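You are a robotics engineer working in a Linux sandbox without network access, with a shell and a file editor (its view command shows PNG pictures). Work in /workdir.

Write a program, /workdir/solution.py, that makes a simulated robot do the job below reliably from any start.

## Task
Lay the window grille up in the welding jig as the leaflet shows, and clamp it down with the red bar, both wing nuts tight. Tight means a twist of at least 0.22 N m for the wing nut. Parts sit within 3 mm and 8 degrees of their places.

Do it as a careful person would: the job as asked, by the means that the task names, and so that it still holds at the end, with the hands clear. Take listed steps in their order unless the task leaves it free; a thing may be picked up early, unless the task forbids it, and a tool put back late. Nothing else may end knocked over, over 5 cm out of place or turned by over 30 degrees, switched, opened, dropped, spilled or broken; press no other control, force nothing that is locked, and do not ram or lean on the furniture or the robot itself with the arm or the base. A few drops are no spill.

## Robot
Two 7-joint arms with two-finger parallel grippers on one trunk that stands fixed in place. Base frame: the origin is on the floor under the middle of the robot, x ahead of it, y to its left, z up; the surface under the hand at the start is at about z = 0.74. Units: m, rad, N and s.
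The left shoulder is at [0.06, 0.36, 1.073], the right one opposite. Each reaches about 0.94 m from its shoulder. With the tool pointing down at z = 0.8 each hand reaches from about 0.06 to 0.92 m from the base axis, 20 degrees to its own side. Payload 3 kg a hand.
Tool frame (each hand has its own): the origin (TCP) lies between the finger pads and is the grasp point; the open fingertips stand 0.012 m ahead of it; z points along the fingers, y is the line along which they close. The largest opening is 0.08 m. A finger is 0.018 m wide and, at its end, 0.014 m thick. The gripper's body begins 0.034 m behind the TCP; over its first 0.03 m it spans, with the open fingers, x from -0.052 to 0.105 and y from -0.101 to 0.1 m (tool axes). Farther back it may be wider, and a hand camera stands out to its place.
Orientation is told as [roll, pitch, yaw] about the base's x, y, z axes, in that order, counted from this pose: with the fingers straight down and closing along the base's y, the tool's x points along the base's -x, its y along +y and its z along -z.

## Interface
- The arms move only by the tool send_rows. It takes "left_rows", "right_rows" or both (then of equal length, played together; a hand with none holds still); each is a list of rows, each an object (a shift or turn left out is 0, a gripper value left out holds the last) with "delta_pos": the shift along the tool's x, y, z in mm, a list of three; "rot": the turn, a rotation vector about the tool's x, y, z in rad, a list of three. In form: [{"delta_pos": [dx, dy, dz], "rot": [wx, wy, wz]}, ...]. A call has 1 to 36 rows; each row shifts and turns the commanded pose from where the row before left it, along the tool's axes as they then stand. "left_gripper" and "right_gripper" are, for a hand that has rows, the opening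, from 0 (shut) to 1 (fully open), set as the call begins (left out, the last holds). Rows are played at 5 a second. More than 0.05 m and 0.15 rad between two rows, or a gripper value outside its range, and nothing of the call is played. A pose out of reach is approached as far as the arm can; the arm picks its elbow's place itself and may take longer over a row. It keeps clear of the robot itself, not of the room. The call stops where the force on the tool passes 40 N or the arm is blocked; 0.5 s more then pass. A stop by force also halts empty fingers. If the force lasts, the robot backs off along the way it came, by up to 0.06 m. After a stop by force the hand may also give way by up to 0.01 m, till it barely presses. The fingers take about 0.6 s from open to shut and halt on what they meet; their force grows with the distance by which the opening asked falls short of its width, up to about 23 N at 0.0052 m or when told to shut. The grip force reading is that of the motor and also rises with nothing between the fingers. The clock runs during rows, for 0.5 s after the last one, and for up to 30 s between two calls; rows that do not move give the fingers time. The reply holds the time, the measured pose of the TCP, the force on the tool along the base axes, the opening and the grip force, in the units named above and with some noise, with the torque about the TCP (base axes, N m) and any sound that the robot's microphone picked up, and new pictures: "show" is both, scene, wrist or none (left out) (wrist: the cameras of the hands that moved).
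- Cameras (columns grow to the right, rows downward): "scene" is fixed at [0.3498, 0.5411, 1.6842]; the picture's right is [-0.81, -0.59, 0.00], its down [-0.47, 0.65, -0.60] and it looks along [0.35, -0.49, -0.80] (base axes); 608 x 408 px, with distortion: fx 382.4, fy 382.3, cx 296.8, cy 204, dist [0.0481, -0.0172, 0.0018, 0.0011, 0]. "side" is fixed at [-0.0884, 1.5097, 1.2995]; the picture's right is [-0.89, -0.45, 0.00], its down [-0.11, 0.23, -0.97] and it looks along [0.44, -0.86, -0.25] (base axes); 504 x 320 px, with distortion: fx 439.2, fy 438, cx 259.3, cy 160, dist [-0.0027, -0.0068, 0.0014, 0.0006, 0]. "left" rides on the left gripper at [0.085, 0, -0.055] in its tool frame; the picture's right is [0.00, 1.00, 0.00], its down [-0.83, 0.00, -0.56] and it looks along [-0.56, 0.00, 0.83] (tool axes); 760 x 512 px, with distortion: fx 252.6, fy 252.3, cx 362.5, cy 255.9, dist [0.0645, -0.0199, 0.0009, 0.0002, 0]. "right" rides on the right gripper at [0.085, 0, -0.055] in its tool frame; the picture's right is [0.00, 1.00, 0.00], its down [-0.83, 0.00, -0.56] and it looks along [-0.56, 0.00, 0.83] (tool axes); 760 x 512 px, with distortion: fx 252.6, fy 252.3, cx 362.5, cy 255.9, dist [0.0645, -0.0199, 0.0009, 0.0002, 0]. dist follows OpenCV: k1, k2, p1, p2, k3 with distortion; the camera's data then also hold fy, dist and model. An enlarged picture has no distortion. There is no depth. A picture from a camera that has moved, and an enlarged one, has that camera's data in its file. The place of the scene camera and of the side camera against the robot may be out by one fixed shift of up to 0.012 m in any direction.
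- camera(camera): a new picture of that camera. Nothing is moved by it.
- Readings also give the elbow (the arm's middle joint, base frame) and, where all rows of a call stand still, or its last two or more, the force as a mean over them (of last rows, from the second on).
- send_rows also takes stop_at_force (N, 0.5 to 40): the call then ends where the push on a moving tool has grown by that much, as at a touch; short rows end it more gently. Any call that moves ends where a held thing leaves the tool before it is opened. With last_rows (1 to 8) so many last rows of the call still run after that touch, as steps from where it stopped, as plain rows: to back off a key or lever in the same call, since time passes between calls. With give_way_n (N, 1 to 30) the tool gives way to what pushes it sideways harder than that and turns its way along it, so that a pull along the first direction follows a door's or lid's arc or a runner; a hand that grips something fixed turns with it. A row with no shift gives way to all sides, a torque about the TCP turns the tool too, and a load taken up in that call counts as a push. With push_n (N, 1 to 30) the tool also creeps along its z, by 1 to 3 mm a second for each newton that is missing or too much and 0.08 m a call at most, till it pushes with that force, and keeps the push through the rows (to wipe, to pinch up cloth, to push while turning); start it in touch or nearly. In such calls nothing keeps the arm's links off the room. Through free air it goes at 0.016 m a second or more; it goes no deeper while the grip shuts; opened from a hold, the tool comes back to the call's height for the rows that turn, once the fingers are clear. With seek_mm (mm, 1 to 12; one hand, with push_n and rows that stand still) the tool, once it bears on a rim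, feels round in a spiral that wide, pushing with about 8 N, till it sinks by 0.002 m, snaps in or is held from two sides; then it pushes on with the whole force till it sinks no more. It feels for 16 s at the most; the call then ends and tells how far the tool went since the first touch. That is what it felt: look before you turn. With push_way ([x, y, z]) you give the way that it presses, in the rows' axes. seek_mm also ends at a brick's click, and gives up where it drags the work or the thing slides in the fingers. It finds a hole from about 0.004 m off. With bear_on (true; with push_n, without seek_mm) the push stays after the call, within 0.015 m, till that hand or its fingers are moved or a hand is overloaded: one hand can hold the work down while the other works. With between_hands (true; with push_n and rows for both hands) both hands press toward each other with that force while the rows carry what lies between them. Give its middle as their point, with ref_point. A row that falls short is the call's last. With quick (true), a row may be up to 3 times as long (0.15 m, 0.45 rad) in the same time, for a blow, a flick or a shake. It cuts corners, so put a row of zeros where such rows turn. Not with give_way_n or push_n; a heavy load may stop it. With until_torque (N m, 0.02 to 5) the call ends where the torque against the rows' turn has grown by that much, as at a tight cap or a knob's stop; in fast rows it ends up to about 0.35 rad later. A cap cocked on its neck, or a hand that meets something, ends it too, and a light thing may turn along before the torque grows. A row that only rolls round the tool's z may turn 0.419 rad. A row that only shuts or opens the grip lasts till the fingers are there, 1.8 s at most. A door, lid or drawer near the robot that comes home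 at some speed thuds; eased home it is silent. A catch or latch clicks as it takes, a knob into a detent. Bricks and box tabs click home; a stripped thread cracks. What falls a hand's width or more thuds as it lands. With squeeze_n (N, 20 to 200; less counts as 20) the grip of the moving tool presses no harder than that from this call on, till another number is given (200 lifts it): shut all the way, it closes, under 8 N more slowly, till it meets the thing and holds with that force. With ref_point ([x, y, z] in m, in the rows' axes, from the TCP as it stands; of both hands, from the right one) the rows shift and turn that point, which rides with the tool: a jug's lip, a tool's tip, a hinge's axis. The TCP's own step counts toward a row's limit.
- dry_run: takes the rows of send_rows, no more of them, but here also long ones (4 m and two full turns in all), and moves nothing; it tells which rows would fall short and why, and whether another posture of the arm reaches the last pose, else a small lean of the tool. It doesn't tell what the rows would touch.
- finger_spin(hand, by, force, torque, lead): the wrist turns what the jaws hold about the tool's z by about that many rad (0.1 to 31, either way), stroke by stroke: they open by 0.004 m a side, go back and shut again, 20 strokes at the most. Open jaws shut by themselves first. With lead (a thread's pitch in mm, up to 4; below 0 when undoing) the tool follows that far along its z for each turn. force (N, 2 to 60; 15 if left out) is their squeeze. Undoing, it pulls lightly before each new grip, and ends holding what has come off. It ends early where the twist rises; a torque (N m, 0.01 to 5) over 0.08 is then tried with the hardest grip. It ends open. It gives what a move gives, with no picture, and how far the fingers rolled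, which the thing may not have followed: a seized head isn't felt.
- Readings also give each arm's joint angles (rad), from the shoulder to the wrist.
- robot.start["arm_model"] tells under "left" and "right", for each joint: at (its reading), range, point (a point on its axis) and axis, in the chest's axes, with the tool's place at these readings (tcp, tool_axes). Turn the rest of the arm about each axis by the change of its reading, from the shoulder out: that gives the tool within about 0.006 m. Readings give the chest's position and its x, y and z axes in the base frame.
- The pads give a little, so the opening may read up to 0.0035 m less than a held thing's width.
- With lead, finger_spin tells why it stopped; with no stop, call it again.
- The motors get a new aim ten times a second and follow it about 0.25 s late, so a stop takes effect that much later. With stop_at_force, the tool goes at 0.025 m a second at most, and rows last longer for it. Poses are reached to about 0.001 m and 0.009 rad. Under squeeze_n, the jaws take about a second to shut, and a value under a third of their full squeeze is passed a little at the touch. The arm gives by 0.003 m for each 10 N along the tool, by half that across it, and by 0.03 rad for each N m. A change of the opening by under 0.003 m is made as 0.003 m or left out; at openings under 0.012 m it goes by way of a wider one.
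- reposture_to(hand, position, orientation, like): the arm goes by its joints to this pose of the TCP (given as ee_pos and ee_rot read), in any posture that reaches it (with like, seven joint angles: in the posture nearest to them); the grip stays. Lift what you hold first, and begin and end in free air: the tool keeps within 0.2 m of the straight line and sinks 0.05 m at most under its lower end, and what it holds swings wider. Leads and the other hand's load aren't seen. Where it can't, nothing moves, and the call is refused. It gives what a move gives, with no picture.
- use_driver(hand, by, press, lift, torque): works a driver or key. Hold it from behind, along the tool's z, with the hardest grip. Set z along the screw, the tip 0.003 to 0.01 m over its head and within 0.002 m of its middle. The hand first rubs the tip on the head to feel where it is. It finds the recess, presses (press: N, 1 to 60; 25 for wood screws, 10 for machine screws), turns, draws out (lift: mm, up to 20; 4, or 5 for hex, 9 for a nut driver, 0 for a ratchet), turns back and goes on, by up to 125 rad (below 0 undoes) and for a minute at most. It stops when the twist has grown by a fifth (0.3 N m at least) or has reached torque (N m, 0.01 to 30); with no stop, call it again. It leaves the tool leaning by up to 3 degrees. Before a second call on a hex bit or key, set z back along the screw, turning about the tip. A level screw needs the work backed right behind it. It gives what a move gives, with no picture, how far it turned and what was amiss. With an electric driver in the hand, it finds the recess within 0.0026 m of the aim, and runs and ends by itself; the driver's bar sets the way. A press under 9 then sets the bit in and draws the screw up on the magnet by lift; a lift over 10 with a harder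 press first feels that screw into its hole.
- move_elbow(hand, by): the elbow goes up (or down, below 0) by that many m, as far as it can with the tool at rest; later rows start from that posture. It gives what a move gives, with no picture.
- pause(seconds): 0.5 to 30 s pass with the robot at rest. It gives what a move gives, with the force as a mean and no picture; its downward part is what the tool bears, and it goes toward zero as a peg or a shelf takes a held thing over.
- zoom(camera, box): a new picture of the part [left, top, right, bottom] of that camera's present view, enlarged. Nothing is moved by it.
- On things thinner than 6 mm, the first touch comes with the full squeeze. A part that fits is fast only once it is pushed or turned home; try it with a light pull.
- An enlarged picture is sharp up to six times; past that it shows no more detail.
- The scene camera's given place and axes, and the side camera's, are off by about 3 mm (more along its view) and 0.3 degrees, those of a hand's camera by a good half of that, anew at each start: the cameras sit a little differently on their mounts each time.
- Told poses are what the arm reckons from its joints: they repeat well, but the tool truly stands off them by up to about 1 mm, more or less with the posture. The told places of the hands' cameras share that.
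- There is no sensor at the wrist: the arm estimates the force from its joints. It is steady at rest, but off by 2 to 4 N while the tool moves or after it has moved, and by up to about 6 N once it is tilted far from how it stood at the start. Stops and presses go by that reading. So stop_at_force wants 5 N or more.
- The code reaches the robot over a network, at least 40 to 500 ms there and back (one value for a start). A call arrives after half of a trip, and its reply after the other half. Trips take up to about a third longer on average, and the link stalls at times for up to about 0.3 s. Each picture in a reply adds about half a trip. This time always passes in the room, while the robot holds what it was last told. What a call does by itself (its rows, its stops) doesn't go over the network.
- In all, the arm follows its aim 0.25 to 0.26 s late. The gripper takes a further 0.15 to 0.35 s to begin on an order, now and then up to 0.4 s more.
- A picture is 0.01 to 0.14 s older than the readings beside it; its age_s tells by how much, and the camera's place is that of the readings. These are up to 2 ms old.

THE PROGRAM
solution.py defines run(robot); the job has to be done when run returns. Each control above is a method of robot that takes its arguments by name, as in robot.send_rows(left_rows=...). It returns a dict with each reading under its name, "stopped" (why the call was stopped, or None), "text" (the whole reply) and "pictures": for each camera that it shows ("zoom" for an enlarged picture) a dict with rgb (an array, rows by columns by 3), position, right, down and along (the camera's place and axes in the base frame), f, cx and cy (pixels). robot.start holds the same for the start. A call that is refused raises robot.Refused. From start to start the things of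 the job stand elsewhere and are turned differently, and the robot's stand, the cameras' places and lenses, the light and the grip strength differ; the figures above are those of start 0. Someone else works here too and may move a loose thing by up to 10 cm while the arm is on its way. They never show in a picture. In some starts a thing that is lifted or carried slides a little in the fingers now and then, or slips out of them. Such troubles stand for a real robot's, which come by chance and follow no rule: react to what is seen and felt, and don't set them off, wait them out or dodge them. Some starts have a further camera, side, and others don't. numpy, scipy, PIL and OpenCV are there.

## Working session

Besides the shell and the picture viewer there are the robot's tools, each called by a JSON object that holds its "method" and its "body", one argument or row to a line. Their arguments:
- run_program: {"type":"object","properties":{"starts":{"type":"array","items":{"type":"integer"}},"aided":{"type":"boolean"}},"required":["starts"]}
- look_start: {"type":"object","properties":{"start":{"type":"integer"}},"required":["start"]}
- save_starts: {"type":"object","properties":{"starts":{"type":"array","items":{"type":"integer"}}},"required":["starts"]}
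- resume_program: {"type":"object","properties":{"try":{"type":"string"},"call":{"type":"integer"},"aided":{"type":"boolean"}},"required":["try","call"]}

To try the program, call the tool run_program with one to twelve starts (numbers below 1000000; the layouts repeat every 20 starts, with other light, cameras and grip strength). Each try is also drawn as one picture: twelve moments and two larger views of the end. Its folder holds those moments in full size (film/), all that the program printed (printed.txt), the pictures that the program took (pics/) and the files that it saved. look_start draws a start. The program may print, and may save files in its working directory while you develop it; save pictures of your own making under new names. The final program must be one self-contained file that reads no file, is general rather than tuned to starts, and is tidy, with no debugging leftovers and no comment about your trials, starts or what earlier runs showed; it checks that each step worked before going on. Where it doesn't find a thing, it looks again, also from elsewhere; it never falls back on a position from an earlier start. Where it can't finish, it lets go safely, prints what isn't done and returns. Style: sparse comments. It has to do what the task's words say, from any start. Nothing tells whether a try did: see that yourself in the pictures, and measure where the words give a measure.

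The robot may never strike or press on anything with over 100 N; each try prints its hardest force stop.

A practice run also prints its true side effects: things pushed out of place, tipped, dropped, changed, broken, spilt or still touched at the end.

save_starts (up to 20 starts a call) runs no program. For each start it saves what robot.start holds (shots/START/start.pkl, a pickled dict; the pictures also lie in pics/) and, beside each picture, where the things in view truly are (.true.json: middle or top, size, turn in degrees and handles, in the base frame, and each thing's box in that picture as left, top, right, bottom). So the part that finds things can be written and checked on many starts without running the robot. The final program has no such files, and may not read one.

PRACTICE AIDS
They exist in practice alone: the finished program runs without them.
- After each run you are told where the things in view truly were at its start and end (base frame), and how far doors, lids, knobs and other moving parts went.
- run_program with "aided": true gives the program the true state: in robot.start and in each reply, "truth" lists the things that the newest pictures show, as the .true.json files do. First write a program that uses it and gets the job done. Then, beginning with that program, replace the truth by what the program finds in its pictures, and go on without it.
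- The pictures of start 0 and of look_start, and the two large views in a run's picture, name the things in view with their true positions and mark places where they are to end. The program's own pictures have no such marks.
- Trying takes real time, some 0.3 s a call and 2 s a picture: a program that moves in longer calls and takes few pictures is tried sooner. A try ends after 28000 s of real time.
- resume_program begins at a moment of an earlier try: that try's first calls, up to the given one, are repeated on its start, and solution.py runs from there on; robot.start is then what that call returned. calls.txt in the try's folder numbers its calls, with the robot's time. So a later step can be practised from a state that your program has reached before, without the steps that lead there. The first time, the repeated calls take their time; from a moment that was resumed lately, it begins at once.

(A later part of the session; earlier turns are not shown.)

```bash
cd /workdir; cat src/50_job.py
```

```text
# ---------------------------------------------------------------- the job

NUT_OPENING, WING_PLAY, TWIST, LEAST_TWIST = 54 * MM, 30 * DEG, 0.75, 0.28
ELBOW_RADIUS, HEADROOM, SEAT_TOLERANCE = 0.115, 9 * MM, 2.3 * MM


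class Mishap(Exception):
    """A step went wrong; the part is looked for again near this spot."""

    def __init__(self, what, spot=None):
        super().__init__(what)
        self.spot = spot


class Unfinished(Exception):
    pass


class Job:
    SURVEY = [(0, 0.33, 0.42), (-0.17, -0.31, 0.33), (0.08, -0.33, 0.33)]
    SEARCH = [(x, y, 0.3) for y in (0, -0.23, -0.45, 0.27, 0.54) for x in (0.03, -0.22)]

    def __init__(self, robot):
        self.robot = robot
        self.arms = [Arm(robot, 'left'), Arm(robot, 'right')]
        self.jig = None
        self.loose, self.placed, self.cloth = [], [], np.zeros((0, 3))
        self.failures, self.mistaken, self.misfits, self.headroom = [], [], [], HEADROOM

    # -- moving about

    def room(self, without=()):
        obstacles = [apply(p.pose, p.shape.skin) for p in self.loose + self.placed if p not in without]
        return Room(self.jig, self.cloth, obstacles, self.failures)

    def other(self, arm):
        return self.arms[arm is self.arms[0]]

    def nearer(self, spot):
        return self.arms[int(spot[1] < 0)]

    def park(self, arm):
        rest = tool_at((0.48, self.jig[1, 3] + 0.44 * arm.side, self.jig[2, 3] + 0.2))
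        if norm(arm.tool[:3, 3] - rest[:3, 3]) > 0.03:
            self.travel(arm, rest, alone=False)

    def travel(self, arm, goal, opening=None, alone=True):
        """Moves over everything on the table, as low as that allows."""
        if alone:
            self.park(self.other(arm))
        room, routes = self.room(), []
        points = np.vstack([finger_skin(arm.width)[::4], finger_skin(opening or arm.width)[::4], HAND_SKIN]
                           + ([apply(arm.load.pose, arm.load.shape.skin[::11])] if arm.load else []))
        for retreat in (0, 0.07, 0.15):
            ends = [arm.tool] + [moved(T, retreat * self.inward(T)) for T in (arm.tool, goal)] + [goal]
            level = [raised(T, self.jig[2, 3] - T[2, 3]) for T in ends]
            swept = [apply(T, points) for T in arm.path(level[1:], 0.06, level[0])]
            depths = np.array([max(room.depth(q, wide=True), room.cloth_depth(q)) for q in swept])
            height = self.jig[2, 3] + self.headroom + depths[depths < 1].max(initial=0)
            ends = [raised(T, max(height - T[2, 3], 0)) for T in ends]
            strained = np.isinf(strain(arm, np.array(arm.path(ends[1:], 0.06, ends[0]))))
            routes.append((height + 0.2 * retreat + 0.02 * (depths > 1).sum() + 0.005 * strained.sum(), ends))
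        route = min(routes, key=lambda r: r[0])[1] + [goal]
        self.mind_elbow(arm, route)
        self.move(arm, *route, speed=0.12 if arm.load else 0.22, opening=opening)

    def inward(self, T):
        """The way from the leaflet and the walls into the open."""
        x, y, _ = apply(inv(self.jig), T[:3, 3])
        return self.jig[:3, :3] @ [-float(x > -0.05), 0.7 * float(y < SIDE_WALL + 0.2), 0]

    def mind_elbow(self, arm, route):
        """Changes posture first if on this route the elbow would near the wall or the joints would wind up."""
        lifted = raised(route[0], 0.04)
        path = arm.path(route, 0.2, lifted)

        def cost(start):
            angles, joints = arm.linkage.follow(start, path)
            spare = apply(inv(self.jig), joints[:, 3])[:, 1].min() - SIDE_WALL - ELBOW_RADIUS
            beyond = np.abs(angles - np.clip(angles, *arm.linkage.limits.T)).max()
            return (max(-spare, 0) / (5 * MM) + 10 * beyond + np.abs(angles[:, 2]).max() ** 2
                    + 0.3 * np.abs(start - arm.angles).max())

        best = min(arm.postures(lifted), key=cost)
        if cost(best) < cost(arm.angles) - 0.5:
            self.move(arm, lifted, speed=0.12)
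            arm.reposture(best)
            route[0] = lifted

    def stand_at(self, arm, T):
        """Brings the open hand to a pose for looking, or as near to it as there is room."""
        room = self.room()
        poses = [moved(T, self.inward(T) * back) for back in np.arange(0, 0.25, 0.01)]
        self.travel(arm, next((U for U in poses if room.rise(U, FULL_OPENING) < 0), poses[-1]), FULL_OPENING)

    def move(self, arm, *goals, **options):
        """Moves through free air; anything that ends the move early is a mishap."""
        done = arm.go(*goals, **options)
        self.check_load(arm)
        if not done and norm(arm.tool[:3, 3] - goals[-1][:3, 3]) > 4 * MM:
            self.headroom = min(self.headroom + 0.02, 0.07) if arm.reply['stopped'] else HEADROOM
            raise Mishap(f'the {arm.name} arm was stopped on its way', arm.tool[:3, 3])

    @staticmethod
    def check_load(arm):
        if arm.load and (arm.width < 0.4 * MM or 'left the tool' in (arm.reply['stopped'] or '')):
            shape, arm.load = arm.load.shape, None
            raise Mishap(f'the {shape.name} slipped out of the fingers', arm.tool[:3, 3])

    # -- looking

    def find_jig(self):
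        height = 0.756
        plate = plate_in([View(p) for p in self.robot.start['pictures'].values()], height, 4 * MM)
        guesses = ([plate[0]] if plate else []) + [np.array([0.65, y, height]) for y in (0, -0.25, 0.25)]
        for arm in self.arms[::-1]:
            for guess, yaw in itertools.product(guesses, (0.5, 0.2)):
                self.jig = flat(*guess) if arm is self.arms[1] else self.jig
                self.travel(arm, arm.vantage(guess, 0.3, -arm.side * yaw), FULL_OPENING)
                calibrated = arm.calibrate()
                view = arm.look(guess + lattice((-0.17, 0.17), (-0.18, 0.18), [0]))
                plate = plate_in([view], height, MM)
                seen = plate and fit_jig(view, *plate)
                if seen and seen.score > 0.7 and (calibrated or yaw < 0.5):
                    break
            else:
                raise Unfinished('the jig was not found')
            if arm is self.arms[1]:
                self.jig, guesses = seen.pose, [seen.pose[:3, 3]]
            arm.correct(view, seen.pose @ inv(self.jig))
            arm.border = self.jig[1, 3] - 0.2 * arm.side

    def observe(self, spot, distance, yaw=0.0):
        """Looks down on a spot and updates the list of loose parts."""
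        spot = np.r_[spot[:2], self.jig[2, 3]]
        arm = self.nearer(spot)
        self.stand_at(arm, arm.vantage(spot, distance, yaw + arm.bearing(spot)))
        view = arm.look(spot + lattice((-0.55, 0.55), (-0.6, 0.6), [0]) * distance)
        found = find_parts(view, self.jig, self.loose, self.placed, [s for s in SHAPES if self.wanted(s)])
        found = [p for p in found if self.credible(p)]
        for old in self.loose:
            own = apply(old.pose, old.shape.sparse)
            rivals = [p for p in found if (p.distance(own) < 3 * MM).mean() > 0.2]
            aside = view.shows(view.project(own)).mean() < 0.95 or norm(old.at - spot) > 0.6 * distance
            if aside and all(p.merit < old.merit for p in rivals):
                found = [p for p in found if p not in rivals] + [old]
        self.loose = [p for shape in SHAPES for p in sorted((p for p in found if p.shape is shape),
                                                            key=lambda p: -p.merit)[:self.wanted(shape)]]
        cloth = cloth_in(view, self.jig)
        self.cloth = max(self.cloth, cloth, key=len)
        return view

    def credible(self, part):
        """Marks a sighting down for each close look that found no such part there."""
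        part.score -= 0.1 * sum(p.shape is part.shape and norm(p.at - part.at) < 10 * MM for p in self.mistaken)
        return part.score > 0.6

    def wanted(self, shape):
        return len(dict(LEAFLET)[shape]) - sum(p.shape is shape for p in self.placed)

    def missing(self, shape):
        return self.wanted(shape) - sum(p.shape is shape for p in self.loose)

    def look_for(self, shape, spot, distance, yaw):
        """Looks at a spot, and from a second side if a missing part may lie on other parts there."""
        view, arm = self.observe(spot, distance, yaw), self.nearer(spot)
        others = self.loose + self.placed
        guesses = fallen_guesses(shape, view, self.jig, others) if self.missing(shape) else []
        if guesses:
            spot = np.r_[spot[:2], self.jig[2, 3]]
            self.stand_at(arm, arm.vantage(spot, distance, yaw + arm.bearing(spot) + arm.side * 60 * DEG, 30))
            views = [view, arm.look([T[:3, 3] for T in guesses], shape.radius + 0.03)]
            found = filter(self.credible, (fit_fallen(shape, T, views, self.jig, others) for T in guesses))
            self.loose += sorted(found, key=lambda p: -p.score)[:1]

    def search(self, shape):
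        for yaw in (0, 0.6):
            for x, y, distance in self.SURVEY + self.SEARCH:
                self.look_for(shape, apply(self.jig, (x, y, 0)), distance, yaw)
                if not self.missing(shape):
                    return
            self.mistaken = []
        raise Unfinished(f'a {shape.name} was not found')

    def register(self, arm, view, *parts):
        """Corrects the arm's idea of where it is by what the view shows of the jig."""
        high = [p for p in self.placed if p.shape in (CLAMP, NUT)]
        hidden = view.hidden | view.cover([(p.shape.prisms, p.pose) for p in (*parts, *high)], 4)
        covered = hidden | view.cover([(p.shape.prisms, p.pose) for p in self.placed] + [(POSTS, self.jig)], 4)
        shown = view.shows(view.project(apply(self.jig, DRAWING.points)), covered)
        points, tangents = [DRAWING.points[shown]], [DRAWING.tangents[shown]]
        for part in self.placed:
            shape, T = part.shape, inv(self.jig) @ part.pose
            top = (shape.points[:, 2] > 5 * MM) & view.shows(view.project(apply(part.pose, shape.points)), hidden)
            points.append(apply(T, shape.points[top]))
            tangents.append(shape.tangents[top] @ T[:3, :3].T)
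        marks = Marks(np.vstack(points), np.vstack(tangents), np.arange(sum(map(len, points))) < shown.sum())
        fit_from = functools.partial(fit, marks, views=[view], sigma=(3, 3, 3, 0.03, 0.03, 0.3),
                                     prior=moved(self.jig, turn=turn_between(np.eye(4), arm.frame)))

        def merit(result):
            return result.score - 0.04 * norm((result.pose - self.jig)[:3, 3]) / MM

        seen = fit_from(self.jig)
        if merit(seen) < 0.75:
            seen = max((fit_from(moved(self.jig, step * MM)) for step in lattice(*[(-2.5, 0, 2.5)] * 3)), key=merit)
        if merit(seen) > 0.58 and seen.count > 40:
            arm.correct(view, seen.pose @ inv(self.jig))
        view.screens = list(self.placed)
        view.discount_glare()
        return seen

    def sight_load(self, arm):
        """Measures where the held part is against the jig."""
        load, shape = arm.load, arm.load.shape
        near = apply(load.pose, shape.points)
        view = arm.look(apply(arm.tool, near[np.abs(near[:, 0]) < 0.1]), 0.035)
        self.register(arm, view, Part(shape, arm.tool @ load.pose))
        seen = find_held(shape, arm.tool, load.pose, view)
        found = with_end_found(shape, seen.pose, view) if shape in SQUARE_BARS else seen.pose
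        if seen.score < 0.6 or found is None:
            raise Mishap(f'the {shape.name} does not lie in the fingers as it should')
        if shape is CLAMP:
            # The holes are out of sight now, so along the bar the measure from before the grip holds.
            found = found @ pose((apply(inv(found) @ arm.tool, load.at)[0], 0, 0))
        load.pose = inv(arm.tool) @ found

    # -- handling parts

    def pick(self, plan):
        arm, part, shape, askew = plan.arm, plan.part, plan.part.shape, pose(turn=(plan.askew, 0, 0))

        def before(height):
            T = part.pose @ askew @ plan.hold
            return moved(T, unit(UP - T[:3, 1] * T[2, 1]) * height)

        self.travel(arm, before(35 * MM) @ pose((plan.peek, 0, 0)), plan.opening)
        view = arm.look(apply(part.pose, shape.points), 15 * MM)
        if self.in_jig(part):
            self.register(arm, view, part)
        seen = find_again(part, view)
        if seen.score < (0.65 if self.failures else 0.77):
            self.failures.append(before(0))
            self.mistaken.append(part)
            self.loose.remove(part)
            raise Mishap(f'the {shape.name} is not where it was', part.at)
        planned, part.pose = part.pose, seen.pose
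        rise = max(self.room([part]).rise(before(0), plan.opening), 0)
        if norm(turn_between(planned, part.pose)) > 8 * DEG or rise > 2 * MM:
            raise Mishap(f'the {shape.name} needs another grip')
        plan.hold = inv(part.pose @ askew) @ before(rise)
        self.failures.append(before(0))
        if plan.peek:
            self.move(arm, before(35 * MM), speed=0.05)
        for aside in at_height([(0, 0), *circle(MM, n=3)], 0):
            self.move(arm, moved(before(17 * MM), aside), speed=0.05)
            arm.go(moved(before(0), aside), speed=0.025, stop_at_force=10)
            if arm.tool[2, 3] - before(0)[2, 3] < 2.5 * MM:
                break
        else:
            arm.go(before(25 * MM), speed=0.05)
            raise Mishap(f'the fingers met something beside the {shape.name}', part.at)
        arm.grip(0)
        self.loose.remove(part)
        arm.load = Part(shape, inv(arm.tool) @ part.pose @ askew)
        arm.load.pose[1, 3] = inv(plan.hold)[1, 3]
        surplus = arm.width / MM - plan.grip.width
        if arm.width < 0.4 * MM or not -7.5 < surplus < (6 if shape in SQUARE_BARS else 2.5):
            self.release(arm, plan.opening)
            raise Mishap(f'the grip on the {shape.name} failed', part.at)
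        self.move(arm, before(14 * MM), speed=0.05)
        self.failures.pop()
        if surplus > 2.5:
            raise Mishap(f'the {shape.name} is held by its edges')

    def release(self, arm, opening):
        """Opens the fingers, but not so far that they wedge inside the part, and lifts them."""
        arm.load, held = None, arm.width
        arm.grip(opening)
        if arm.width < opening - 1.5 * MM:
            arm.grip((held + arm.width) / 2)
        arm.go(raised(arm.tool, 0.012), raised(arm.tool, 0.04), speed=0.05)

    def put_down(self, arm, goal):
        final, opening = goal @ inv(arm.load.pose), arm.width + (4.5 if arm.load.shape is SCROLL else 10) * MM
        final = raised(final, max(self.room().rise(final, opening), 0.5 * MM))
        self.travel(arm, raised(final, 15 * MM))
        arm.go(final, speed=0.025, stop_at_force=10)
        self.loose.append(Part(arm.load.shape, goal))
        self.release(arm, opening)

    def unload(self, arm):
        """Lays the held part on the table and returns where."""
        shape, spot = arm.load.shape, self.free_spot([arm.load])
        puts, goals = put_down_poses(shape, inv(arm.load.pose)[None], spot, self.jig)
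< truncated lines 298-404 >
...f confirm(self, arm, shape, place):
        """Counts the part as placed if it is seen to sit in its place."""
        part, offset = self.inspect(arm, shape, place)
        if shape is CLAMP and np.isinf(offset) and gap(shape, part.pose, place)[1] < 12 * MM:
            self.settle(part)
            part, offset = self.inspect(arm, shape, place)
        inward = (place[:3, 3] - part.at) @ self.outward(place)
        beside = apply(self.jig, apply(inv(self.jig), place[:3, 3]) * [-1 if shape is SCROLL else 0, 1, 1])
        if (shape in (RING, SCROLL) and np.isfinite(offset) and inward > (0.8 if shape is RING else 1.3) * MM
                and all(norm(p.at - beside) > 0.01 for p in self.placed)):
            self.nudge(max(self.arms, key=lambda a: a.slack(tool_at(beside))), part, place)
            part, offset = self.inspect(arm, shape, place)
        if offset > SEAT_TOLERANCE:
            self.loose.append(part)
            self.misfits.append(part)
            raise Mishap(f'the {shape.name} does not sit in its place')
        self.placed.append(replace(part, view=None))

    def review(self):
        """Looks the whole grille over; a part that has come out of its place counts as loose again."""
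        arm = self.nearer(self.jig[:3, 3])
        self.stand_at(arm, arm.vantage(self.jig[:3, 3], 0.3, -arm.side * 45 * DEG, 30))
        view = arm.look(apply(self.jig, DRAWING.points), 0.02)
        self.register(arm, view)
        for part in list(self.placed):
            shape, top = part.shape, part.shape.points[:, 2] > 5 * MM
            seen = fit(Marks(shape.points[top], shape.tangents[top]), part.pose, [view], (1, 1, 0.05, 0.02, 0.02, 2),
                       (1.2, 0.8))
            if seen.score < 0.65 or gap(shape, seen.pose, part.pose)[0] > 2 * MM:
                self.placed.remove(part)
                place = min(self.open_places(), key=lambda step: norm(step[1][:3, 3] - part.at))[1]
                try:
                    self.confirm(arm, shape, place)
                except Mishap:
                    self.look_for(shape, part.at, 0.22 + shape.radius, 0)

    def sight_nut(self, arm, place):
        """The nut on the stud under the hand, or None."""
        view = arm.look([place[:3, 3]], 0.06)
        self.register(arm, view, *(Part(NUT, place @ S) for S in turns(12)))
        steps = nudges((MM, 3), (MM, 3), (5 * MM, 11), (0, 1), (0, 1), (90 * DEG, 46))
        seen = track(NUT, raised(place, 3 * MM) @ steps, view, (0.2, 0.2, 2, 0.1, 0.1, 5))
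        return Part(NUT, seen.pose, seen.score) if seen.score > 0.65 else None

    def run_down(self, arm, place):
        """Spins the held nut down to just above the clamp, which would tip under one tight nut alone."""
        arm.load, due = None, 2 * np.pi * FREE_RUN / THREAD_LEAD
        for _ in range(5):
            arm.read(self.robot.finger_spin(hand=arm.name, by=min(due, 18.5), lead=THREAD_LEAD / MM, torque=0.3))
            due -= arm.reply.get('fingers rolled', 0)
            if arm.reply['stopped'] or due < 2 * np.pi:
                break
        self.release(arm, NUT_OPENING)
        nut = self.sight_nut(arm, place)
        if not nut:
            raise Mishap('the wing nut is not on its stud', place[:3, 3])
        self.placed.append(nut)
        with contextlib.suppress(Mishap):
            self.turn_nut(place, max(due, 0))

    def take_hub(self, place, way):
        """Grips a nut by its hub, where the jaws cannot cam off the wings, to turn it that way (1 tightens)."""
        arm = self.nearer(place[:3, 3] - self.jig[:3, 3])
        nut = norm((arm.tool - place)[:2, 3]) < 5 * MM and self.sight_nut(arm, place)
        for yaw in (0, 0.8, -0.8):
            if not nut:
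                self.travel(arm, tool_at(place[:3, 3] + UP * 0.05, arm.middle_yaw(place) + yaw), NUT_OPENING)
                nut = self.sight_nut(arm, place)
        if not nut:
            raise Unfinished('a wing nut is not on its stud')
        point = np.r_[place[:2, 3], max(nut.at[2], place[2, 3]) + 8.5 * MM]
        grips = [tool_at(point, yaw_of(nut.pose) - way * WING_PLAY + k * np.pi) for k in (0, 1)]
        start = max((T for T in grips if abs(arm.roll(T)) < 145 * DEG), key=lambda T: way * arm.roll(T))
        self.travel(arm, raised(start, 0.03))
        arm.go(start, speed=0.025, stop_at_force=10)
        arm.grip(0)
        return arm, nut

    def turn_nut(self, place, angle):
        """Turns a nut that far, or until it resists tightening; returns whether it resisted."""
        way, due, step = np.sign(angle), abs(angle), 5 * DEG
        screw = pose((0, 0, THREAD_LEAD * way * step / (2 * np.pi)), (0, 0, way * step))
        while due > step / 2:
            arm, nut = self.take_hub(place, way)
            rows = min(round(min(way * arm.roll(arm.tool) + 140 * DEG, due) / step), 34)
            arm.play([screw] * rows + [STILL] * 2, until_torque=TWIST if way > 0 else 3 * TWIST)
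            resisted = 'torque' in (arm.reply['stopped'] or '')
            self.release(arm, NUT_OPENING)
            due -= rows * step
            if resisted and nut.at[2] < place[2, 3] + 3 * MM:
                return True
        return False

    def holds(self, place):
        """Measures the twist that turns the nut back by a hair, and tightens it again."""
        arm, _ = self.take_hub(place, -1)
        torques = []
        for rows in (4, 1, 1):
            arm.play([pose(turn=(0, 0, -3 * DEG))] * rows)
            torques.append(arm.reply[arm.name + '_torque'][2])
        arm.grip(NUT_OPENING)
        twist = self.robot.pause(seconds=0.5)[arm.name + '_torque'][2] - np.mean(torques)
        self.release(arm, NUT_OPENING)
        print(f'the {arm.name} wing nut holds {twist:.2f} N m')
        return self.turn_nut(place, 2 * np.pi) and twist > LEAST_TWIST

    def tighten(self):
        """A nut that came down on a tipped clamp jams without holding; then both are eased and it goes first."""
        second, first = (place for shape, place in self.places() if shape is NUT)
        for tries in range(4):
            if tries:
                self.turn_nut(second, -np.pi / 2)
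                self.turn_nut(first, -2 * np.pi * tries)
            for place in (first, second):
                self.turn_nut(place, 16 * np.pi)
            if not self.holds(second):
                first, second = second, first
            elif self.holds(first):
                return
        raise Unfinished('a wing nut did not get tight')

    def free_spot(self, parts):
        """A spot for one of these parts on the bare table before the board, where both hands reach."""
        spots = apply(self.jig, lattice([BOARD[0, 0] - 0.075, BOARD[0, 0] - 0.11], np.arange(-0.2, 0.21, 0.02), [0]))
        others = np.vstack([self.cloth, [self.jig[:3, 3]]] + [apply(p.pose, p.shape.sparse) for p in self.loose
                                                              if [p] != parts])
        clear = norm(spots[:, None, :2] - others[:, :2]).min(1) - parts[0].shape.radius
        return spots[(np.minimum(clear, 0.07) - 0.1 * np.abs(spots[:, 1]) + 0.1 * spots[:, 0]).argmax()]

    def direct(self, parts, place, allowance, gone=()):
        """The best plan straight to the place, unless it costs that much more than one with an ideal grip."""
        planner = functools.partial(plan_direct, place=place)
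        room = self.room(without=self.loose)
        ideals = [planner(arm, Part(parts[0].shape, place), room, np.inf, ideal=True) for arm in self.arms]
        if not any(ideals):
            raise Unfinished(f'the place of a {parts[0].shape.name} cannot be reached')
        return best_plan(planner, self.arms, parts, lambda taken: self.room([*taken, *gone]),
                         min(plan.cost for plan in ideals if plan) + allowance)

    def detour(self, parts, place=None):
        """The best plan that moves one of these parts to where it is easier to take to the place."""
        shape, spot, onward = parts[0].shape, self.free_spot(parts), [0]

        def best(candidates, costs, room_for):
            return best_plan(functools.partial(plan_fetch, spot=spot, onward=costs), self.arms, candidates, room_for)

        if place is not None and shape in (SCROLL, SPEAR):
            lying = [set_down(shape, pose(spot) @ S, self.jig) for S in turns(12)]
            plans = [self.direct([Part(shape, T)], place, 3, parts) for T in lying]
            onward = [plan.cost if plan else 12 for plan in plans]
        elif shape is NUT and tilt_of(parts[0].pose) > 60 * DEG:
            lying = [set_down(shape, pose(spot) @ S @ pose(-parts[0].at) @ parts[0].pose, self.jig) for S in turns(12)]
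            plans = [best([Part(shape, T)], onward, lambda _: self.room(parts)) for T in lying]
            onward = [0.3 * plan.cost if plan else 6 for plan in plans]
        return best(parts, (onward + np.roll(onward, 1) + np.roll(onward, -1)) / 3, self.room)

    def fetch(self, parts, place=None):
        plan = self.detour(parts, place)
        if not plan or self.room().dent(plan.part.pose @ plan.hold) > SLIGHT_DENT:
            shoves = [s for part in parts for arm in self.arms for s in plan_shoves(arm, part, self.room([part]))]
            if shoves:
                self.shove(min(shoves, key=lambda shove: shove.cost))
                return
        if not plan:
            return self.make_room(parts[0])
        self.pick(plan)
        self.put_down(plan.arm, plan.goal)
        self.observe(plan.goal[:3, 3], 0.2 + plan.part.shape.radius)

    def make_room(self, part):
        """Takes out the ornament beside which a fallen part cannot be gripped."""
        near = [p for p in self.placed if p.shape in (SCROLL, RING, DIAMOND) and norm(p.at - part.at) < 0.05]
        if not near or part.score < 0.75:
            self.mistaken.append(part)
            raise Mishap(f'the {part.shape.name} cannot be gripped', part.at)
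        self.loose.append(min(near, key=lambda p: norm(p.at - part.at)))
        self.placed.remove(self.loose[-1])
        self.fetch(self.loose[-1:])

    def in_jig(self, part):
        return outside(PLATE, apply(inv(self.jig) @ part.pose, part.shape.sparse)).min() < -5 * MM

    def on_top(self, part):
        q = apply(inv(self.jig) @ part.pose, part.shape.sparse)
        return self.in_jig(part) or q[:, 2].mean() > BOARD_TOP + 11 * MM

    def attempt(self, shape, place, patient):
        """Brings a part one step nearer to this place; returns whether another place comes next."""
        if self.missing(shape):
            self.search(shape)
        blocked = len(self.misfits) > 1 and shape is not CLAMP
        strays = [p for p in self.loose if self.in_jig(p) and (blocked if p.shape is shape else p.score > 0.75)]
        if strays:
            self.fetch([max(strays, key=lambda p: p.at[2])])
            return False
        if blocked:
            self.misfits, count = [], len(self.placed)
            self.review()
            return len(self.placed) < count
        parts = [p for p in self.loose if p.shape is shape]
        parts = [p for p in parts if self.on_top(p)] or parts
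        for part in parts:
            there = norm(part.at - place[:3, 3]) < 1.5 * MM and tilt_of(part.pose) < DEG
            if there and shape is not NUT and part not in self.misfits:
                self.loose.remove(part)
                self.confirm(self.nearer(part.at), shape, place)
                return True
        plan = self.direct(parts, place, 1.2 if patient else 6)
        if not plan:
            self.fetch(parts, place)
            return False
        self.pick(plan)
        entered = self.lay(plan)
        if shape in (CLAMP, NUT) and not entered:
            raise Mishap(f'the {shape.name} did not go over the stud')
        if shape is NUT:
            self.run_down(plan.arm, place)
            return True
        self.release(plan.arm, release_opening(plan.grip))
        self.confirm(plan.arm, shape, place)
        return True

    def fill(self, shape, place):
        spot, regrips = None, 0
        self.failures, self.mistaken, self.misfits, self.headroom = [], [], [], HEADROOM
        for tries in range(24):
            try:
                for arm in self.arms:
                    spot = self.unload(arm) if arm.load else spot
                if spot is not None:
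                    self.look_for(shape, spot, 0.22 + shape.radius, (0, 0, 0.6, -0.6)[tries % 4])
                    spot = None
                if tries % 8 == 7:
                    self.survey()
                if self.attempt(shape, place, regrips < 2):
                    return
                regrips += 1
            except Mishap as mishap:
                print(f'{mishap}; trying again')
                spot = mishap.spot
        raise Unfinished(f'a {shape.name} would not go into its place')

    def places(self):
        return [(shape, self.jig @ flat(x * MM, y * MM, z * MM, yaw * DEG))
                for shape, places in LEAFLET for x, y, z, yaw in places]

    def open_places(self):
        return [(shape, place) for shape, place in self.places()
                if not any(p.shape is shape and norm(p.at - place[:3, 3]) < 0.015 for p in self.placed)]

    def survey(self):
        for x, y, distance in self.SURVEY:
            self.observe(apply(self.jig, (x, y, 0)), distance)

    @staticmethod
    def persist(step, *arguments):
        for _ in range(3):
            try:
                return step(*arguments)
            except Mishap as mishap:
                print(f'{mishap}; trying again')
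        return step(*arguments)

    def assemble(self):
        reviews = 0
        for _ in range(2 * len(self.places())):
            if not self.open_places():
                return self.persist(self.tighten)
            if self.open_places()[0][0] is CLAMP and reviews < 4:
                self.persist(self.review)
                reviews += 1
            self.fill(*self.open_places()[0])
        raise Unfinished('parts keep coming out of their places')

    def left_to_do(self):
        missing = [f'{self.wanted(shape)} x {shape.name}' for shape, _ in LEAFLET if self.wanted(shape)]
        return ', '.join(missing + ['tightening the wing nuts'])

    def clear_hands(self):
        for arm in sorted(self.arms, key=lambda arm: not arm.load):
            if arm.load:
                self.unload(arm)
            if self.jig is not None:
                self.park(arm)


def run(robot):
    job = Job(robot)
    try:
        job.persist(job.find_jig)
        job.persist(job.survey)
        job.assemble()
        print('The grille is laid up and clamped, and both wing nuts are tight.')
    except (Unfinished, Mishap, robot.Refused) as trouble:
        print(f'Not finished: {trouble}. Not done: {job.left_to_do()}.')
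    try:
        job.persist(job.clear_hands)
    except (Mishap, robot.Refused) as trouble:
        print(f'The hands are not clear: {trouble}.')
```

```bash
cd /workdir; sed -n 294,408p src/50_job.py
```

```text
    def unload(self, arm):
        """Lays the held part on the table and returns where."""
        shape, spot = arm.load.shape, self.free_spot([arm.load])
        puts, goals = put_down_poses(shape, inv(arm.load.pose)[None], spot, self.jig)
        self.put_down(arm, goals[0, (strain(arm, puts) + awkwardness(shape, goals)).argmin()])
        return spot

    def shove(self, plan):
        """Slides a part that cannot be gripped where it lies into the open."""
        _, arm, part, start, end, from_above = plan
        shift = (end - start)[:3, 3]
        self.observe(part.at, 0.22 + part.shape.radius)
        if all(norm(p.at - part.at) > 5 * MM for p in self.loose if p.shape is part.shape):
            raise Mishap(f'the {part.shape.name} is not where it was')
        self.failures.append(start)
        self.travel(arm, raised(start, 0.025), 0)
        if from_above:
            arm.touch_down(start)
            arm.go(moved(arm.tool, shift), speed=0.025, push_n=12, push_way=(-start[2, :3]).tolist())
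        elif arm.go(start, speed=0.025, stop_at_force=10):
            arm.go(end, moved(end, -unit(shift) * 5 * MM), speed=0.025, stop_at_force=15)
        self.move(arm, raised(arm.tool, 0.04), speed=0.05)
        self.observe(part.at + arm.tool[:3, 3] - start[:3, 3], 0.22 + part.shape.radius)

    def lower(self, arm, final, shallow):
        """Lowers the held part, circling for the way in. In a shallow grip it can catch on an edge unfelt."""
        for radius in (0, 1.3 * MM, 0.7 * MM, 2.1 * MM):
            if radius:
                pressed = raised(final, max(arm.tool[2, 3] - final[2, 3] - 0.7 * MM, 0.5 * MM))
                arm.go(*[moved(pressed, (*p, 0)) for p in circle(radius, n=12)], pressed, speed=0.01,
                       stop_at_force=25)
            arm.go(final, speed=0.01, stop_at_force=9)
            self.check_load(arm)
            if arm.tool[2, 3] - final[2, 3] < (3.2 if arm.load.shape is NUT else 2) * MM and (radius or not shallow):
                return True
        return False

    def heel_in(self, arm, goal):
        """Puts one end of a bar down between the rails, presses it against its rail and lowers the other end."""
        heel = np.sign(apply(inv(goal) @ arm.tool, CAMERA[:3, 3])[0]) * goal[:3, 0]
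        stages = [(-2.5, 20, 3), (-2.5, 11, 3), (1.3, 11, 3), (1.3, 6.5, 0), (0, 6.5, 0)]
        arm.go(*[moved(goal, (heel * along + UP * up) * MM, np.cross(UP, heel) * tilt * DEG) @ inv(arm.load.pose)
                 for along, up, tilt in stages], speed=0.01, stop_at_force=25)

    def lay(self, plan):
        """Brings the held part over its place, lines it up by sight and lowers it."""
        arm, shape = plan.arm, plan.part.shape
        rim = STUD_HEIGHT * MM if shape in (CLAMP, NUT) else 12 * MM
        hover = raised(plan.goal, self.jig[2, 3] + rim + 5 * MM - apply(plan.goal, shape.corners)[:, 2].min())
        shown = moved(hover, (plan.goal @ plan.hold)[:3, 0] * plan.peek + (-18 * MM * (shape is CLAMP), 0, 3 * MM))
        self.travel(arm, raised(shown, 4 * MM) @ inv(arm.load.pose))
        for _ in range(4):
            self.sight_load(arm)
            held = inv(arm.load.pose)
            rise = max(self.room().rise(plan.goal @ held, release_opening(plan.grip)), 0)
            awkward = rise > 5 * MM or np.isinf(strain(arm, plan.goal @ held))
            if rise > 15 * MM or awkward and norm(turn_between(plan.hold, held)) > 9 * DEG:
                raise Mishap(f'the {shape.name} has shifted in the fingers')
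            if max(gap(shape, arm.tool @ arm.load.pose, shown)) < 2.5 * MM:
                break
            self.move(arm, shown @ held, speed=0.03)
        off_rail = self.outward(plan.goal) * {RING: -1.8 * MM, SPEAR: 1.8 * MM}.get(shape, 0)
        final = raised(plan.goal @ held, rise)
        self.move(arm, moved(hover, off_rail) @ held, speed=0.03)
        if shape is RING:
            return self.lower(arm, moved(final, off_rail), True) and arm.go(final, speed=0.01, stop_at_force=12)
        if shape in (PLAIN, TWISTED):
            self.heel_in(arm, plan.goal)
        if shape is SPEAR:
            over_pins = raised(plan.goal @ held, 9 * MM)
            arm.go(moved(over_pins, off_rail), over_pins, speed=0.01, stop_at_force=15)
        return self.lower(arm, final, rise > 2 * MM and shape not in BARS)

    def outward(self, place):
        return self.jig[:3, 0] * np.sign(place[0, 3] - self.jig[0, 3])

    def inspect(self, arm, shape, place):
        """Looks aslant at a place, in doubt from two sides. Returns the part there and how far off it is."""
        views = []
        for yaw in (-45, 25):
            self.stand_at(arm, arm.vantage(place[:3, 3], 0.24, arm.side * yaw * DEG, 34))
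            views.append(arm.look(apply(place, shape.points), 0.025))
            self.register(arm, views[-1], Part(shape, place), Part(shape, raised(place, 6 * MM)))
            seen, offset = fit_seated(shape, place, views)
            if offset < SEAT_TOLERANCE and seen.score > 0.7:
                break
        if seen.score < 0.55:
            raise Mishap(f'the {shape.name} is not seen in its place', place[:3, 3])
        return Part(shape, seen.pose, seen.score, views[0]), offset

    def nudge(self, arm, part, place):
        """Pushes a seated ring or scroll out against its rail, to leave room for the part that comes next to it."""
        out = self.outward(place)
        touch = apply(place, [0, -4 * MM * (part.shape is SCROLL), 3 * MM + FINGER_TIP])
        end = tool_at(touch - out * (part.shape.high[0] + FINGER_HALF_WIDTH - 0.7 * MM), yaw_of(self.jig))
        start = moved(end, -out * 8 * MM)
        self.travel(arm, raised(start, 15 * MM), 0)
        arm.go(start, end, start, speed=0.01, stop_at_force=12)
        self.move(arm, raised(start, 0.03), speed=0.05)

    def settle(self, part):
        """Rubs on the higher end of a bar that hangs just above its place."""
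        end = max(apply(part.pose, part.shape.high * [[0.7, 0, 1], [-0.7, 0, 1]]), key=lambda p: p[2])
        arm = self.nearer(end - self.jig[:3, 3])
        touch = tool_at(end + UP * FINGER_TIP, -arm.side * 45 * DEG)
        self.travel(arm, raised(touch, 8 * MM), 0)
        arm.touch_down(touch)
        arm.go(*[moved(arm.tool, (*p, 0)) for p in circle(1.5 * MM, n=12)], speed=0.01, push_n=10)
        self.move(arm, raised(touch, 0.03), speed=0.05)

    def confirm(self, arm, shape, place):
        """Counts the part as placed if it is seen to sit in its place."""
        part, offset = self.inspect(arm, shape, place)
        if shape is CLAMP and np.isinf(offset) and gap(shape, part.pose, place)[1] < 12 * MM:
            self.settle(part)
```

```bash
cd /workdir; cat src/30_arm.py
```

```text
# ---------------------------------------------------------------- arms

STILL, DOWN = np.eye(4), np.diag([-1.0, 1.0, -1.0, 1.0])
CAMERA = pose((0.085, 0, -0.055), (0, -np.arctan2(0.085, 0.125), 0)) @ pose(turn=(0, 0, np.pi / 2))
FULL_OPENING, FINGER_TIP, FINGER_HALF_WIDTH = 80 * MM, 11.7 * MM, 8.8 * MM
UPPER_ARM, FOREARM, FOREARM_CRANK, WRIST_OFFSET, HAND_LENGTH = 0.3266, 0.3928, 12.1 * DEG, 0.088, 0.207
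FINGER_SIDE = np.array([(-0.5, 11.7), (14.3, 11.7), (14.3, -5), (26.5, -24), (26.5, -34), (11, -34), (11, -23),
                        (17, -23), (7, -6), (-0.5, -6)])
FINGERS = [Prism([FINGER_SIDE * [s, 1]], -8.8, 8.8, pose(turn=unit(np.ones(3)) * 120 * DEG)) for s in (1, -1)]


def tool_at(point, yaw=0.0, pitch=0.0):
    return flat(*point, yaw) @ pose(turn=(0, pitch, 0)) @ DOWN


def finger_marks(width):
    """Edges of the dark pads, and for each the direction away from the pad."""
    points, tangents, outward = [], [], []
    for s in (1, -1):
        face = width / 2 / MM
        for p, t, out in [(lattice([8.75], [s * (face + 9.45)], np.linspace(-3, 7, 16)), (0, 0, 1), (0, s, 0)),
                          (lattice(np.linspace(-6, 6, 16), [s * (face + 8.15)], [-5.3]), (1, 0, 0), (0, s, -1)),
                          (lattice([8.75], s * (face + np.linspace(1, 8, 8)), [10.0]), (0, 1, 0), (0, 0, 1))]:
            points += list(p * MM)
            tangents += [t] * len(p)
            outward += [out] * len(p)
    return Marks(np.array(points), np.array(tangents, float)), np.array(outward, float)


class Linkage:
    """An arm's joints, to foresee where its elbow goes."""

    def __init__(self, model, chest):
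        self.zero, self.axes = np.array(model['at']), unit(np.array(model['axis']))
        self.points, self.limits = np.add(model['point'], chest), np.array(model['range'])
        self.tool = pose(np.add(model['tcp'], chest), Rotation.from_matrix(model['tool_axes']).inv().as_rotvec())

    def at(self, angles):
        """The tool's pose, and the joints' places and axes."""
        T, points, axes = np.eye(4), [], []
        for point, axis, angle in zip(self.points, self.axes, angles - self.zero):
            points.append(apply(T, point))
            axes.append(T[:3, :3] @ axis)
            T = T @ pose(point, axis * angle) @ pose(-point)
        return T @ self.tool, np.array(points), np.array(axes)

    def follow(self, angles, path):
        """The angles and the joints' places along a path of the tool, with the joints moving as little as they can."""
        states = []
        for goal in path:
            for _ in range(3):
                tool, points, axes = self.at(angles)
                J = np.c_[np.cross(axes, tool[:3, 3] - points), axes].T
                error = np.r_[goal[:3, 3] - tool[:3, 3], turn_between(tool, goal)]
                angles = angles + np.clip(J.T @ np.linalg.solve(J @ J.T + 1e-4 * np.eye(6), error), -0.3, 0.3)
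            states.append((angles, points))
        return [np.array(column) for column in zip(*states)]


class Arm:
    def __init__(self, robot, name):
        self.robot, self.name = robot, name
        self.side = 1 if name == 'left' else -1
        start = robot.start
        self.shoulder = np.array(start['chest position']) + [0.06, 0.36 * self.side, 0]
        self.linkage = Linkage(start['arm_model'][name], start['chest position'])
        self.lens = View(robot.camera(camera=name)['pictures'][name])
        self.mount = np.eye(4)
        self.frame = np.eye(4)
        self.bias = np.zeros(3)
        self.border = 0.0
        self.load = None
        self.read(start)

    def read(self, reply, steps=None):
        """Takes in a reply. The aim is the commanded pose, which the arm misses a little each time."""
        self.reply = reply
        turn = Rotation.from_euler('xyz', reply[self.name + '_ee_rot']).as_rotvec()
        self.told = pose(reply[self.name + '_ee_pos'], turn) @ DOWN
        self.width = reply[self.name + '_width']
        self.angles = np.array(reply[self.name + '_joint angles'])
        self.tool = self.frame @ moved(self.told, self.bias)
        aim = functools.reduce(np.matmul, steps, self.aim) if steps else self.told
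        self.aim = moved(aim, (self.told - aim)[:3, 3] / 4, turn_between(aim, self.told) / 4)

    # -- kinematics

    def bearing(self, points):
        d = points - self.shoulder
        return np.arctan2(d[..., 1], d[..., 0])

    def middle_yaw(self, T):
        return self.bearing(T[..., :3, 3]) - self.side * 45 * DEG

    def roll(self, T):
        """How far the last joint stands from the middle of its range; near half a turn, on its present side."""
        R = (T @ DOWN)[..., :3, :3]
        yaw = np.arctan2(R[..., 1, 0] - R[..., 0, 1], R[..., 0, 0] + R[..., 1, 1])
        lowest = self.side * (self.angles[6] - self.linkage.limits[6].mean()) / 7 - np.pi
        return (yaw - self.middle_yaw(T) - lowest) % (2 * np.pi) + lowest

    def slack(self, T):
        """How much farther the arm could stretch from these tool poses."""
        axis = T[..., :3, 2]
        d = T[..., :3, 3] - HAND_LENGTH * axis - self.shoulder
        along = (d * axis).sum(-1)
        return UPPER_ARM + FOREARM - np.hypot(norm(d - along[..., None] * axis) - WRIST_OFFSET, along)

    def wrist_bend(self, T):
        """How much steeper than the forearm the tool points."""
        axis, span = T[..., :3, 2], UPPER_ARM + FOREARM - np.maximum(self.slack(T), MM)
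        d = T[..., :3, 3] - HAND_LENGTH * axis - self.shoulder
        steepness = np.arctan2(-axis[..., 2], (axis[..., :2] * unit(d[..., :2])).sum(-1))
        rise = np.arcsin(np.clip((d[..., 2] - WRIST_OFFSET * np.cos(steepness)) / span, -1, 1))
        fall = np.arccos(np.clip((span ** 2 + FOREARM ** 2 - UPPER_ARM ** 2) / (2 * span * FOREARM), -1, 1))
        return steepness - fall + rise - FOREARM_CRANK

    def postures(self, T):
        """Joint angles that reach this pose, with the elbow more or less to either side."""
        first, last = -self.side * self.bearing(T[:3, 3]), self.linkage.limits[6].mean() + self.side * self.roll(T)
        return [self.linkage.follow(np.array([first + swing, 0.5, -swing, 1.9, 0, 0.7, last]), [T] * 4)[0][-1]
                for swing in np.linspace(-0.6, 1.2, 7)]

    def path(self, goals, speed, start=None):
        """Poses one row apart that ease from the present pose through the goals."""
        poses = [self.frame @ moved(self.aim, self.bias) if start is None else start]
        for goal in goals:
            a, b = (np.r_[T[:3, 3], lean_onto(-UP, T[:3, 2]), self.middle_yaw(T) + self.roll(T)]
                    for T in (poses[-1], goal))
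            d = b - a
            if np.abs(d).max() < 1e-5:
                continue
            rows = int(np.ceil(max(norm(d[:3]) / (speed / 5), (norm(d[3:6]) + abs(d[6])) / 0.14, 1)))
            shares = np.r_[0.5, np.ones(rows - 1), 0.5] if rows > 1 else np.ones(1)
            for q in a + np.cumsum(shares / rows)[:, None] * d:
                poses.append(pose(q[:3], q[3:6]) @ flat(0, 0, 0, q[6]) @ DOWN)
        return poses

    # -- motion

    def play(self, steps, opening=None, **options):
        """Returns whether all steps were played in full."""
        if opening is not None:
            options[self.name + '_gripper'] = float(np.clip(opening / FULL_OPENING, 0, 1))
        for batch in (steps[i:i + 36] for i in range(0, len(steps), 36)):
            rows = [{'delta_pos': (T[:3, 3] / MM).tolist(), 'rot': turn_between(STILL, T).tolist()} for T in batch]
            reply = self.robot.send_rows(**{self.name + '_rows': rows}, **options)
            whole = not reply['stopped'] and 'out of reach' not in reply['text']
            self.read(reply, batch if whole and 'push_n' not in options else None)
            if not whole:
                return False
        return True

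    def go(self, *goals, speed=0.2, opening=None, **options):
        poses = self.path(goals, speed)
        return self.play([inv(a) @ b for a, b in zip(poses, poses[1:])] + [STILL] * 2, opening, **options)

    def touch_down(self, T):
        """Comes down gently on what is expected at this pose."""
        if self.go(raised(T, 3 * MM), speed=0.025, stop_at_force=10):
            self.go(raised(T, -7 * MM), speed=0.004, stop_at_force=8)

    def reposture(self, angles):
        with contextlib.suppress(self.robot.Refused):
            self.read(self.robot.reposture_to(hand=self.name, position=self.reply[self.name + '_ee_pos'],
                                              orientation=self.reply[self.name + '_ee_rot'], like=angles.tolist()))

    def grip(self, opening):
        self.play([STILL] * 5, opening)

    # -- camera

    def look(self, points, margin=0.0):
        """An enlarged picture that takes in these points."""
        self.lens.pose = self.tool @ CAMERA
        pixels, size = self.lens.project(points), self.lens.size
        border = margin * self.lens.scale(np.mean(points, axis=0))
        low, high = np.clip(pixels.min(0) - border, 0, size), np.clip(pixels.max(0) + border, 0, size)
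        half = size / 2 * np.clip(((high - low) / size).max(), 1 / 5, 1)
        middle = np.clip((low + high) / 2, half, size - half)
        box = [int(round(v)) for v in np.r_[middle - half, middle + half]]
        view = View(self.robot.zoom(camera=self.name, box=box)['pictures']['zoom'], self.mount)
        tool = view.pose @ inv(CAMERA @ self.mount)
        self.bias = tool[:3, 3] - self.told[:3, 3]
        self.tool, view.pose = self.frame @ tool, self.frame @ view.pose
        view.hidden = view.cover([([finger], self.tool @ pose((0, s * self.width / 2, 0)))
                                  for finger, s in zip(FINGERS, (1, -1))], 3)
        view.hidden[max(0, int(view.project(apply(self.tool, [0.02, 0, -0.031]))[1])):] = 1
        return view

    def calibrate(self):
        """Finds how the camera sits on its mount from where it sees the open fingers."""
        marks, outward = finger_marks(FULL_OPENING)
        view = self.look(apply(self.tool, marks.points), 10 * MM)
        shifts = lattice(*[np.arange(-7, 7.1, 0.5) * MM] * 3)
        grey = view.log.mean(2)
        light, dark = (sample(grey, view.project(apply(self.tool, marks.points + s * outward) + shifts[:, None]))
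                       for s in (0.5 * MM, -0.5 * MM))
        guess = moved(self.tool, shifts[np.clip(light - dark, -0.8, 0.8).sum(1).argmax()])
        seen = fit(marks, guess, [view], (3, 3, 3, 0.01, 0.01, 0.01), (1, 0.5), [view.blank()])
        if seen.score > 0.7:
            self.mount = self.mount @ inv(view.pose) @ self.tool @ inv(seen.pose) @ view.pose
        return seen.score > 0.7

    def correct(self, view, error):
        self.frame, self.tool, view.pose = (inv(error) @ T for T in (self.frame, self.tool, view.pose))

    def vantage(self, target, distance, yaw=0.0, least_slant=0):
        """The tool pose whose camera looks down on the target as steeply as the arm's reach allows."""
        for slant in np.arange(least_slant, 50, 2) * DEG:
            eye = target + distance * np.array([-np.sin(slant) * np.cos(yaw), -np.sin(slant) * np.sin(yaw),
                                                np.cos(slant)])
            T = tool_at(eye, yaw, 19 * DEG - slant) @ pose(-CAMERA[:3, 3])
            if self.slack(T) > 20 * MM:
                break
        return T
```

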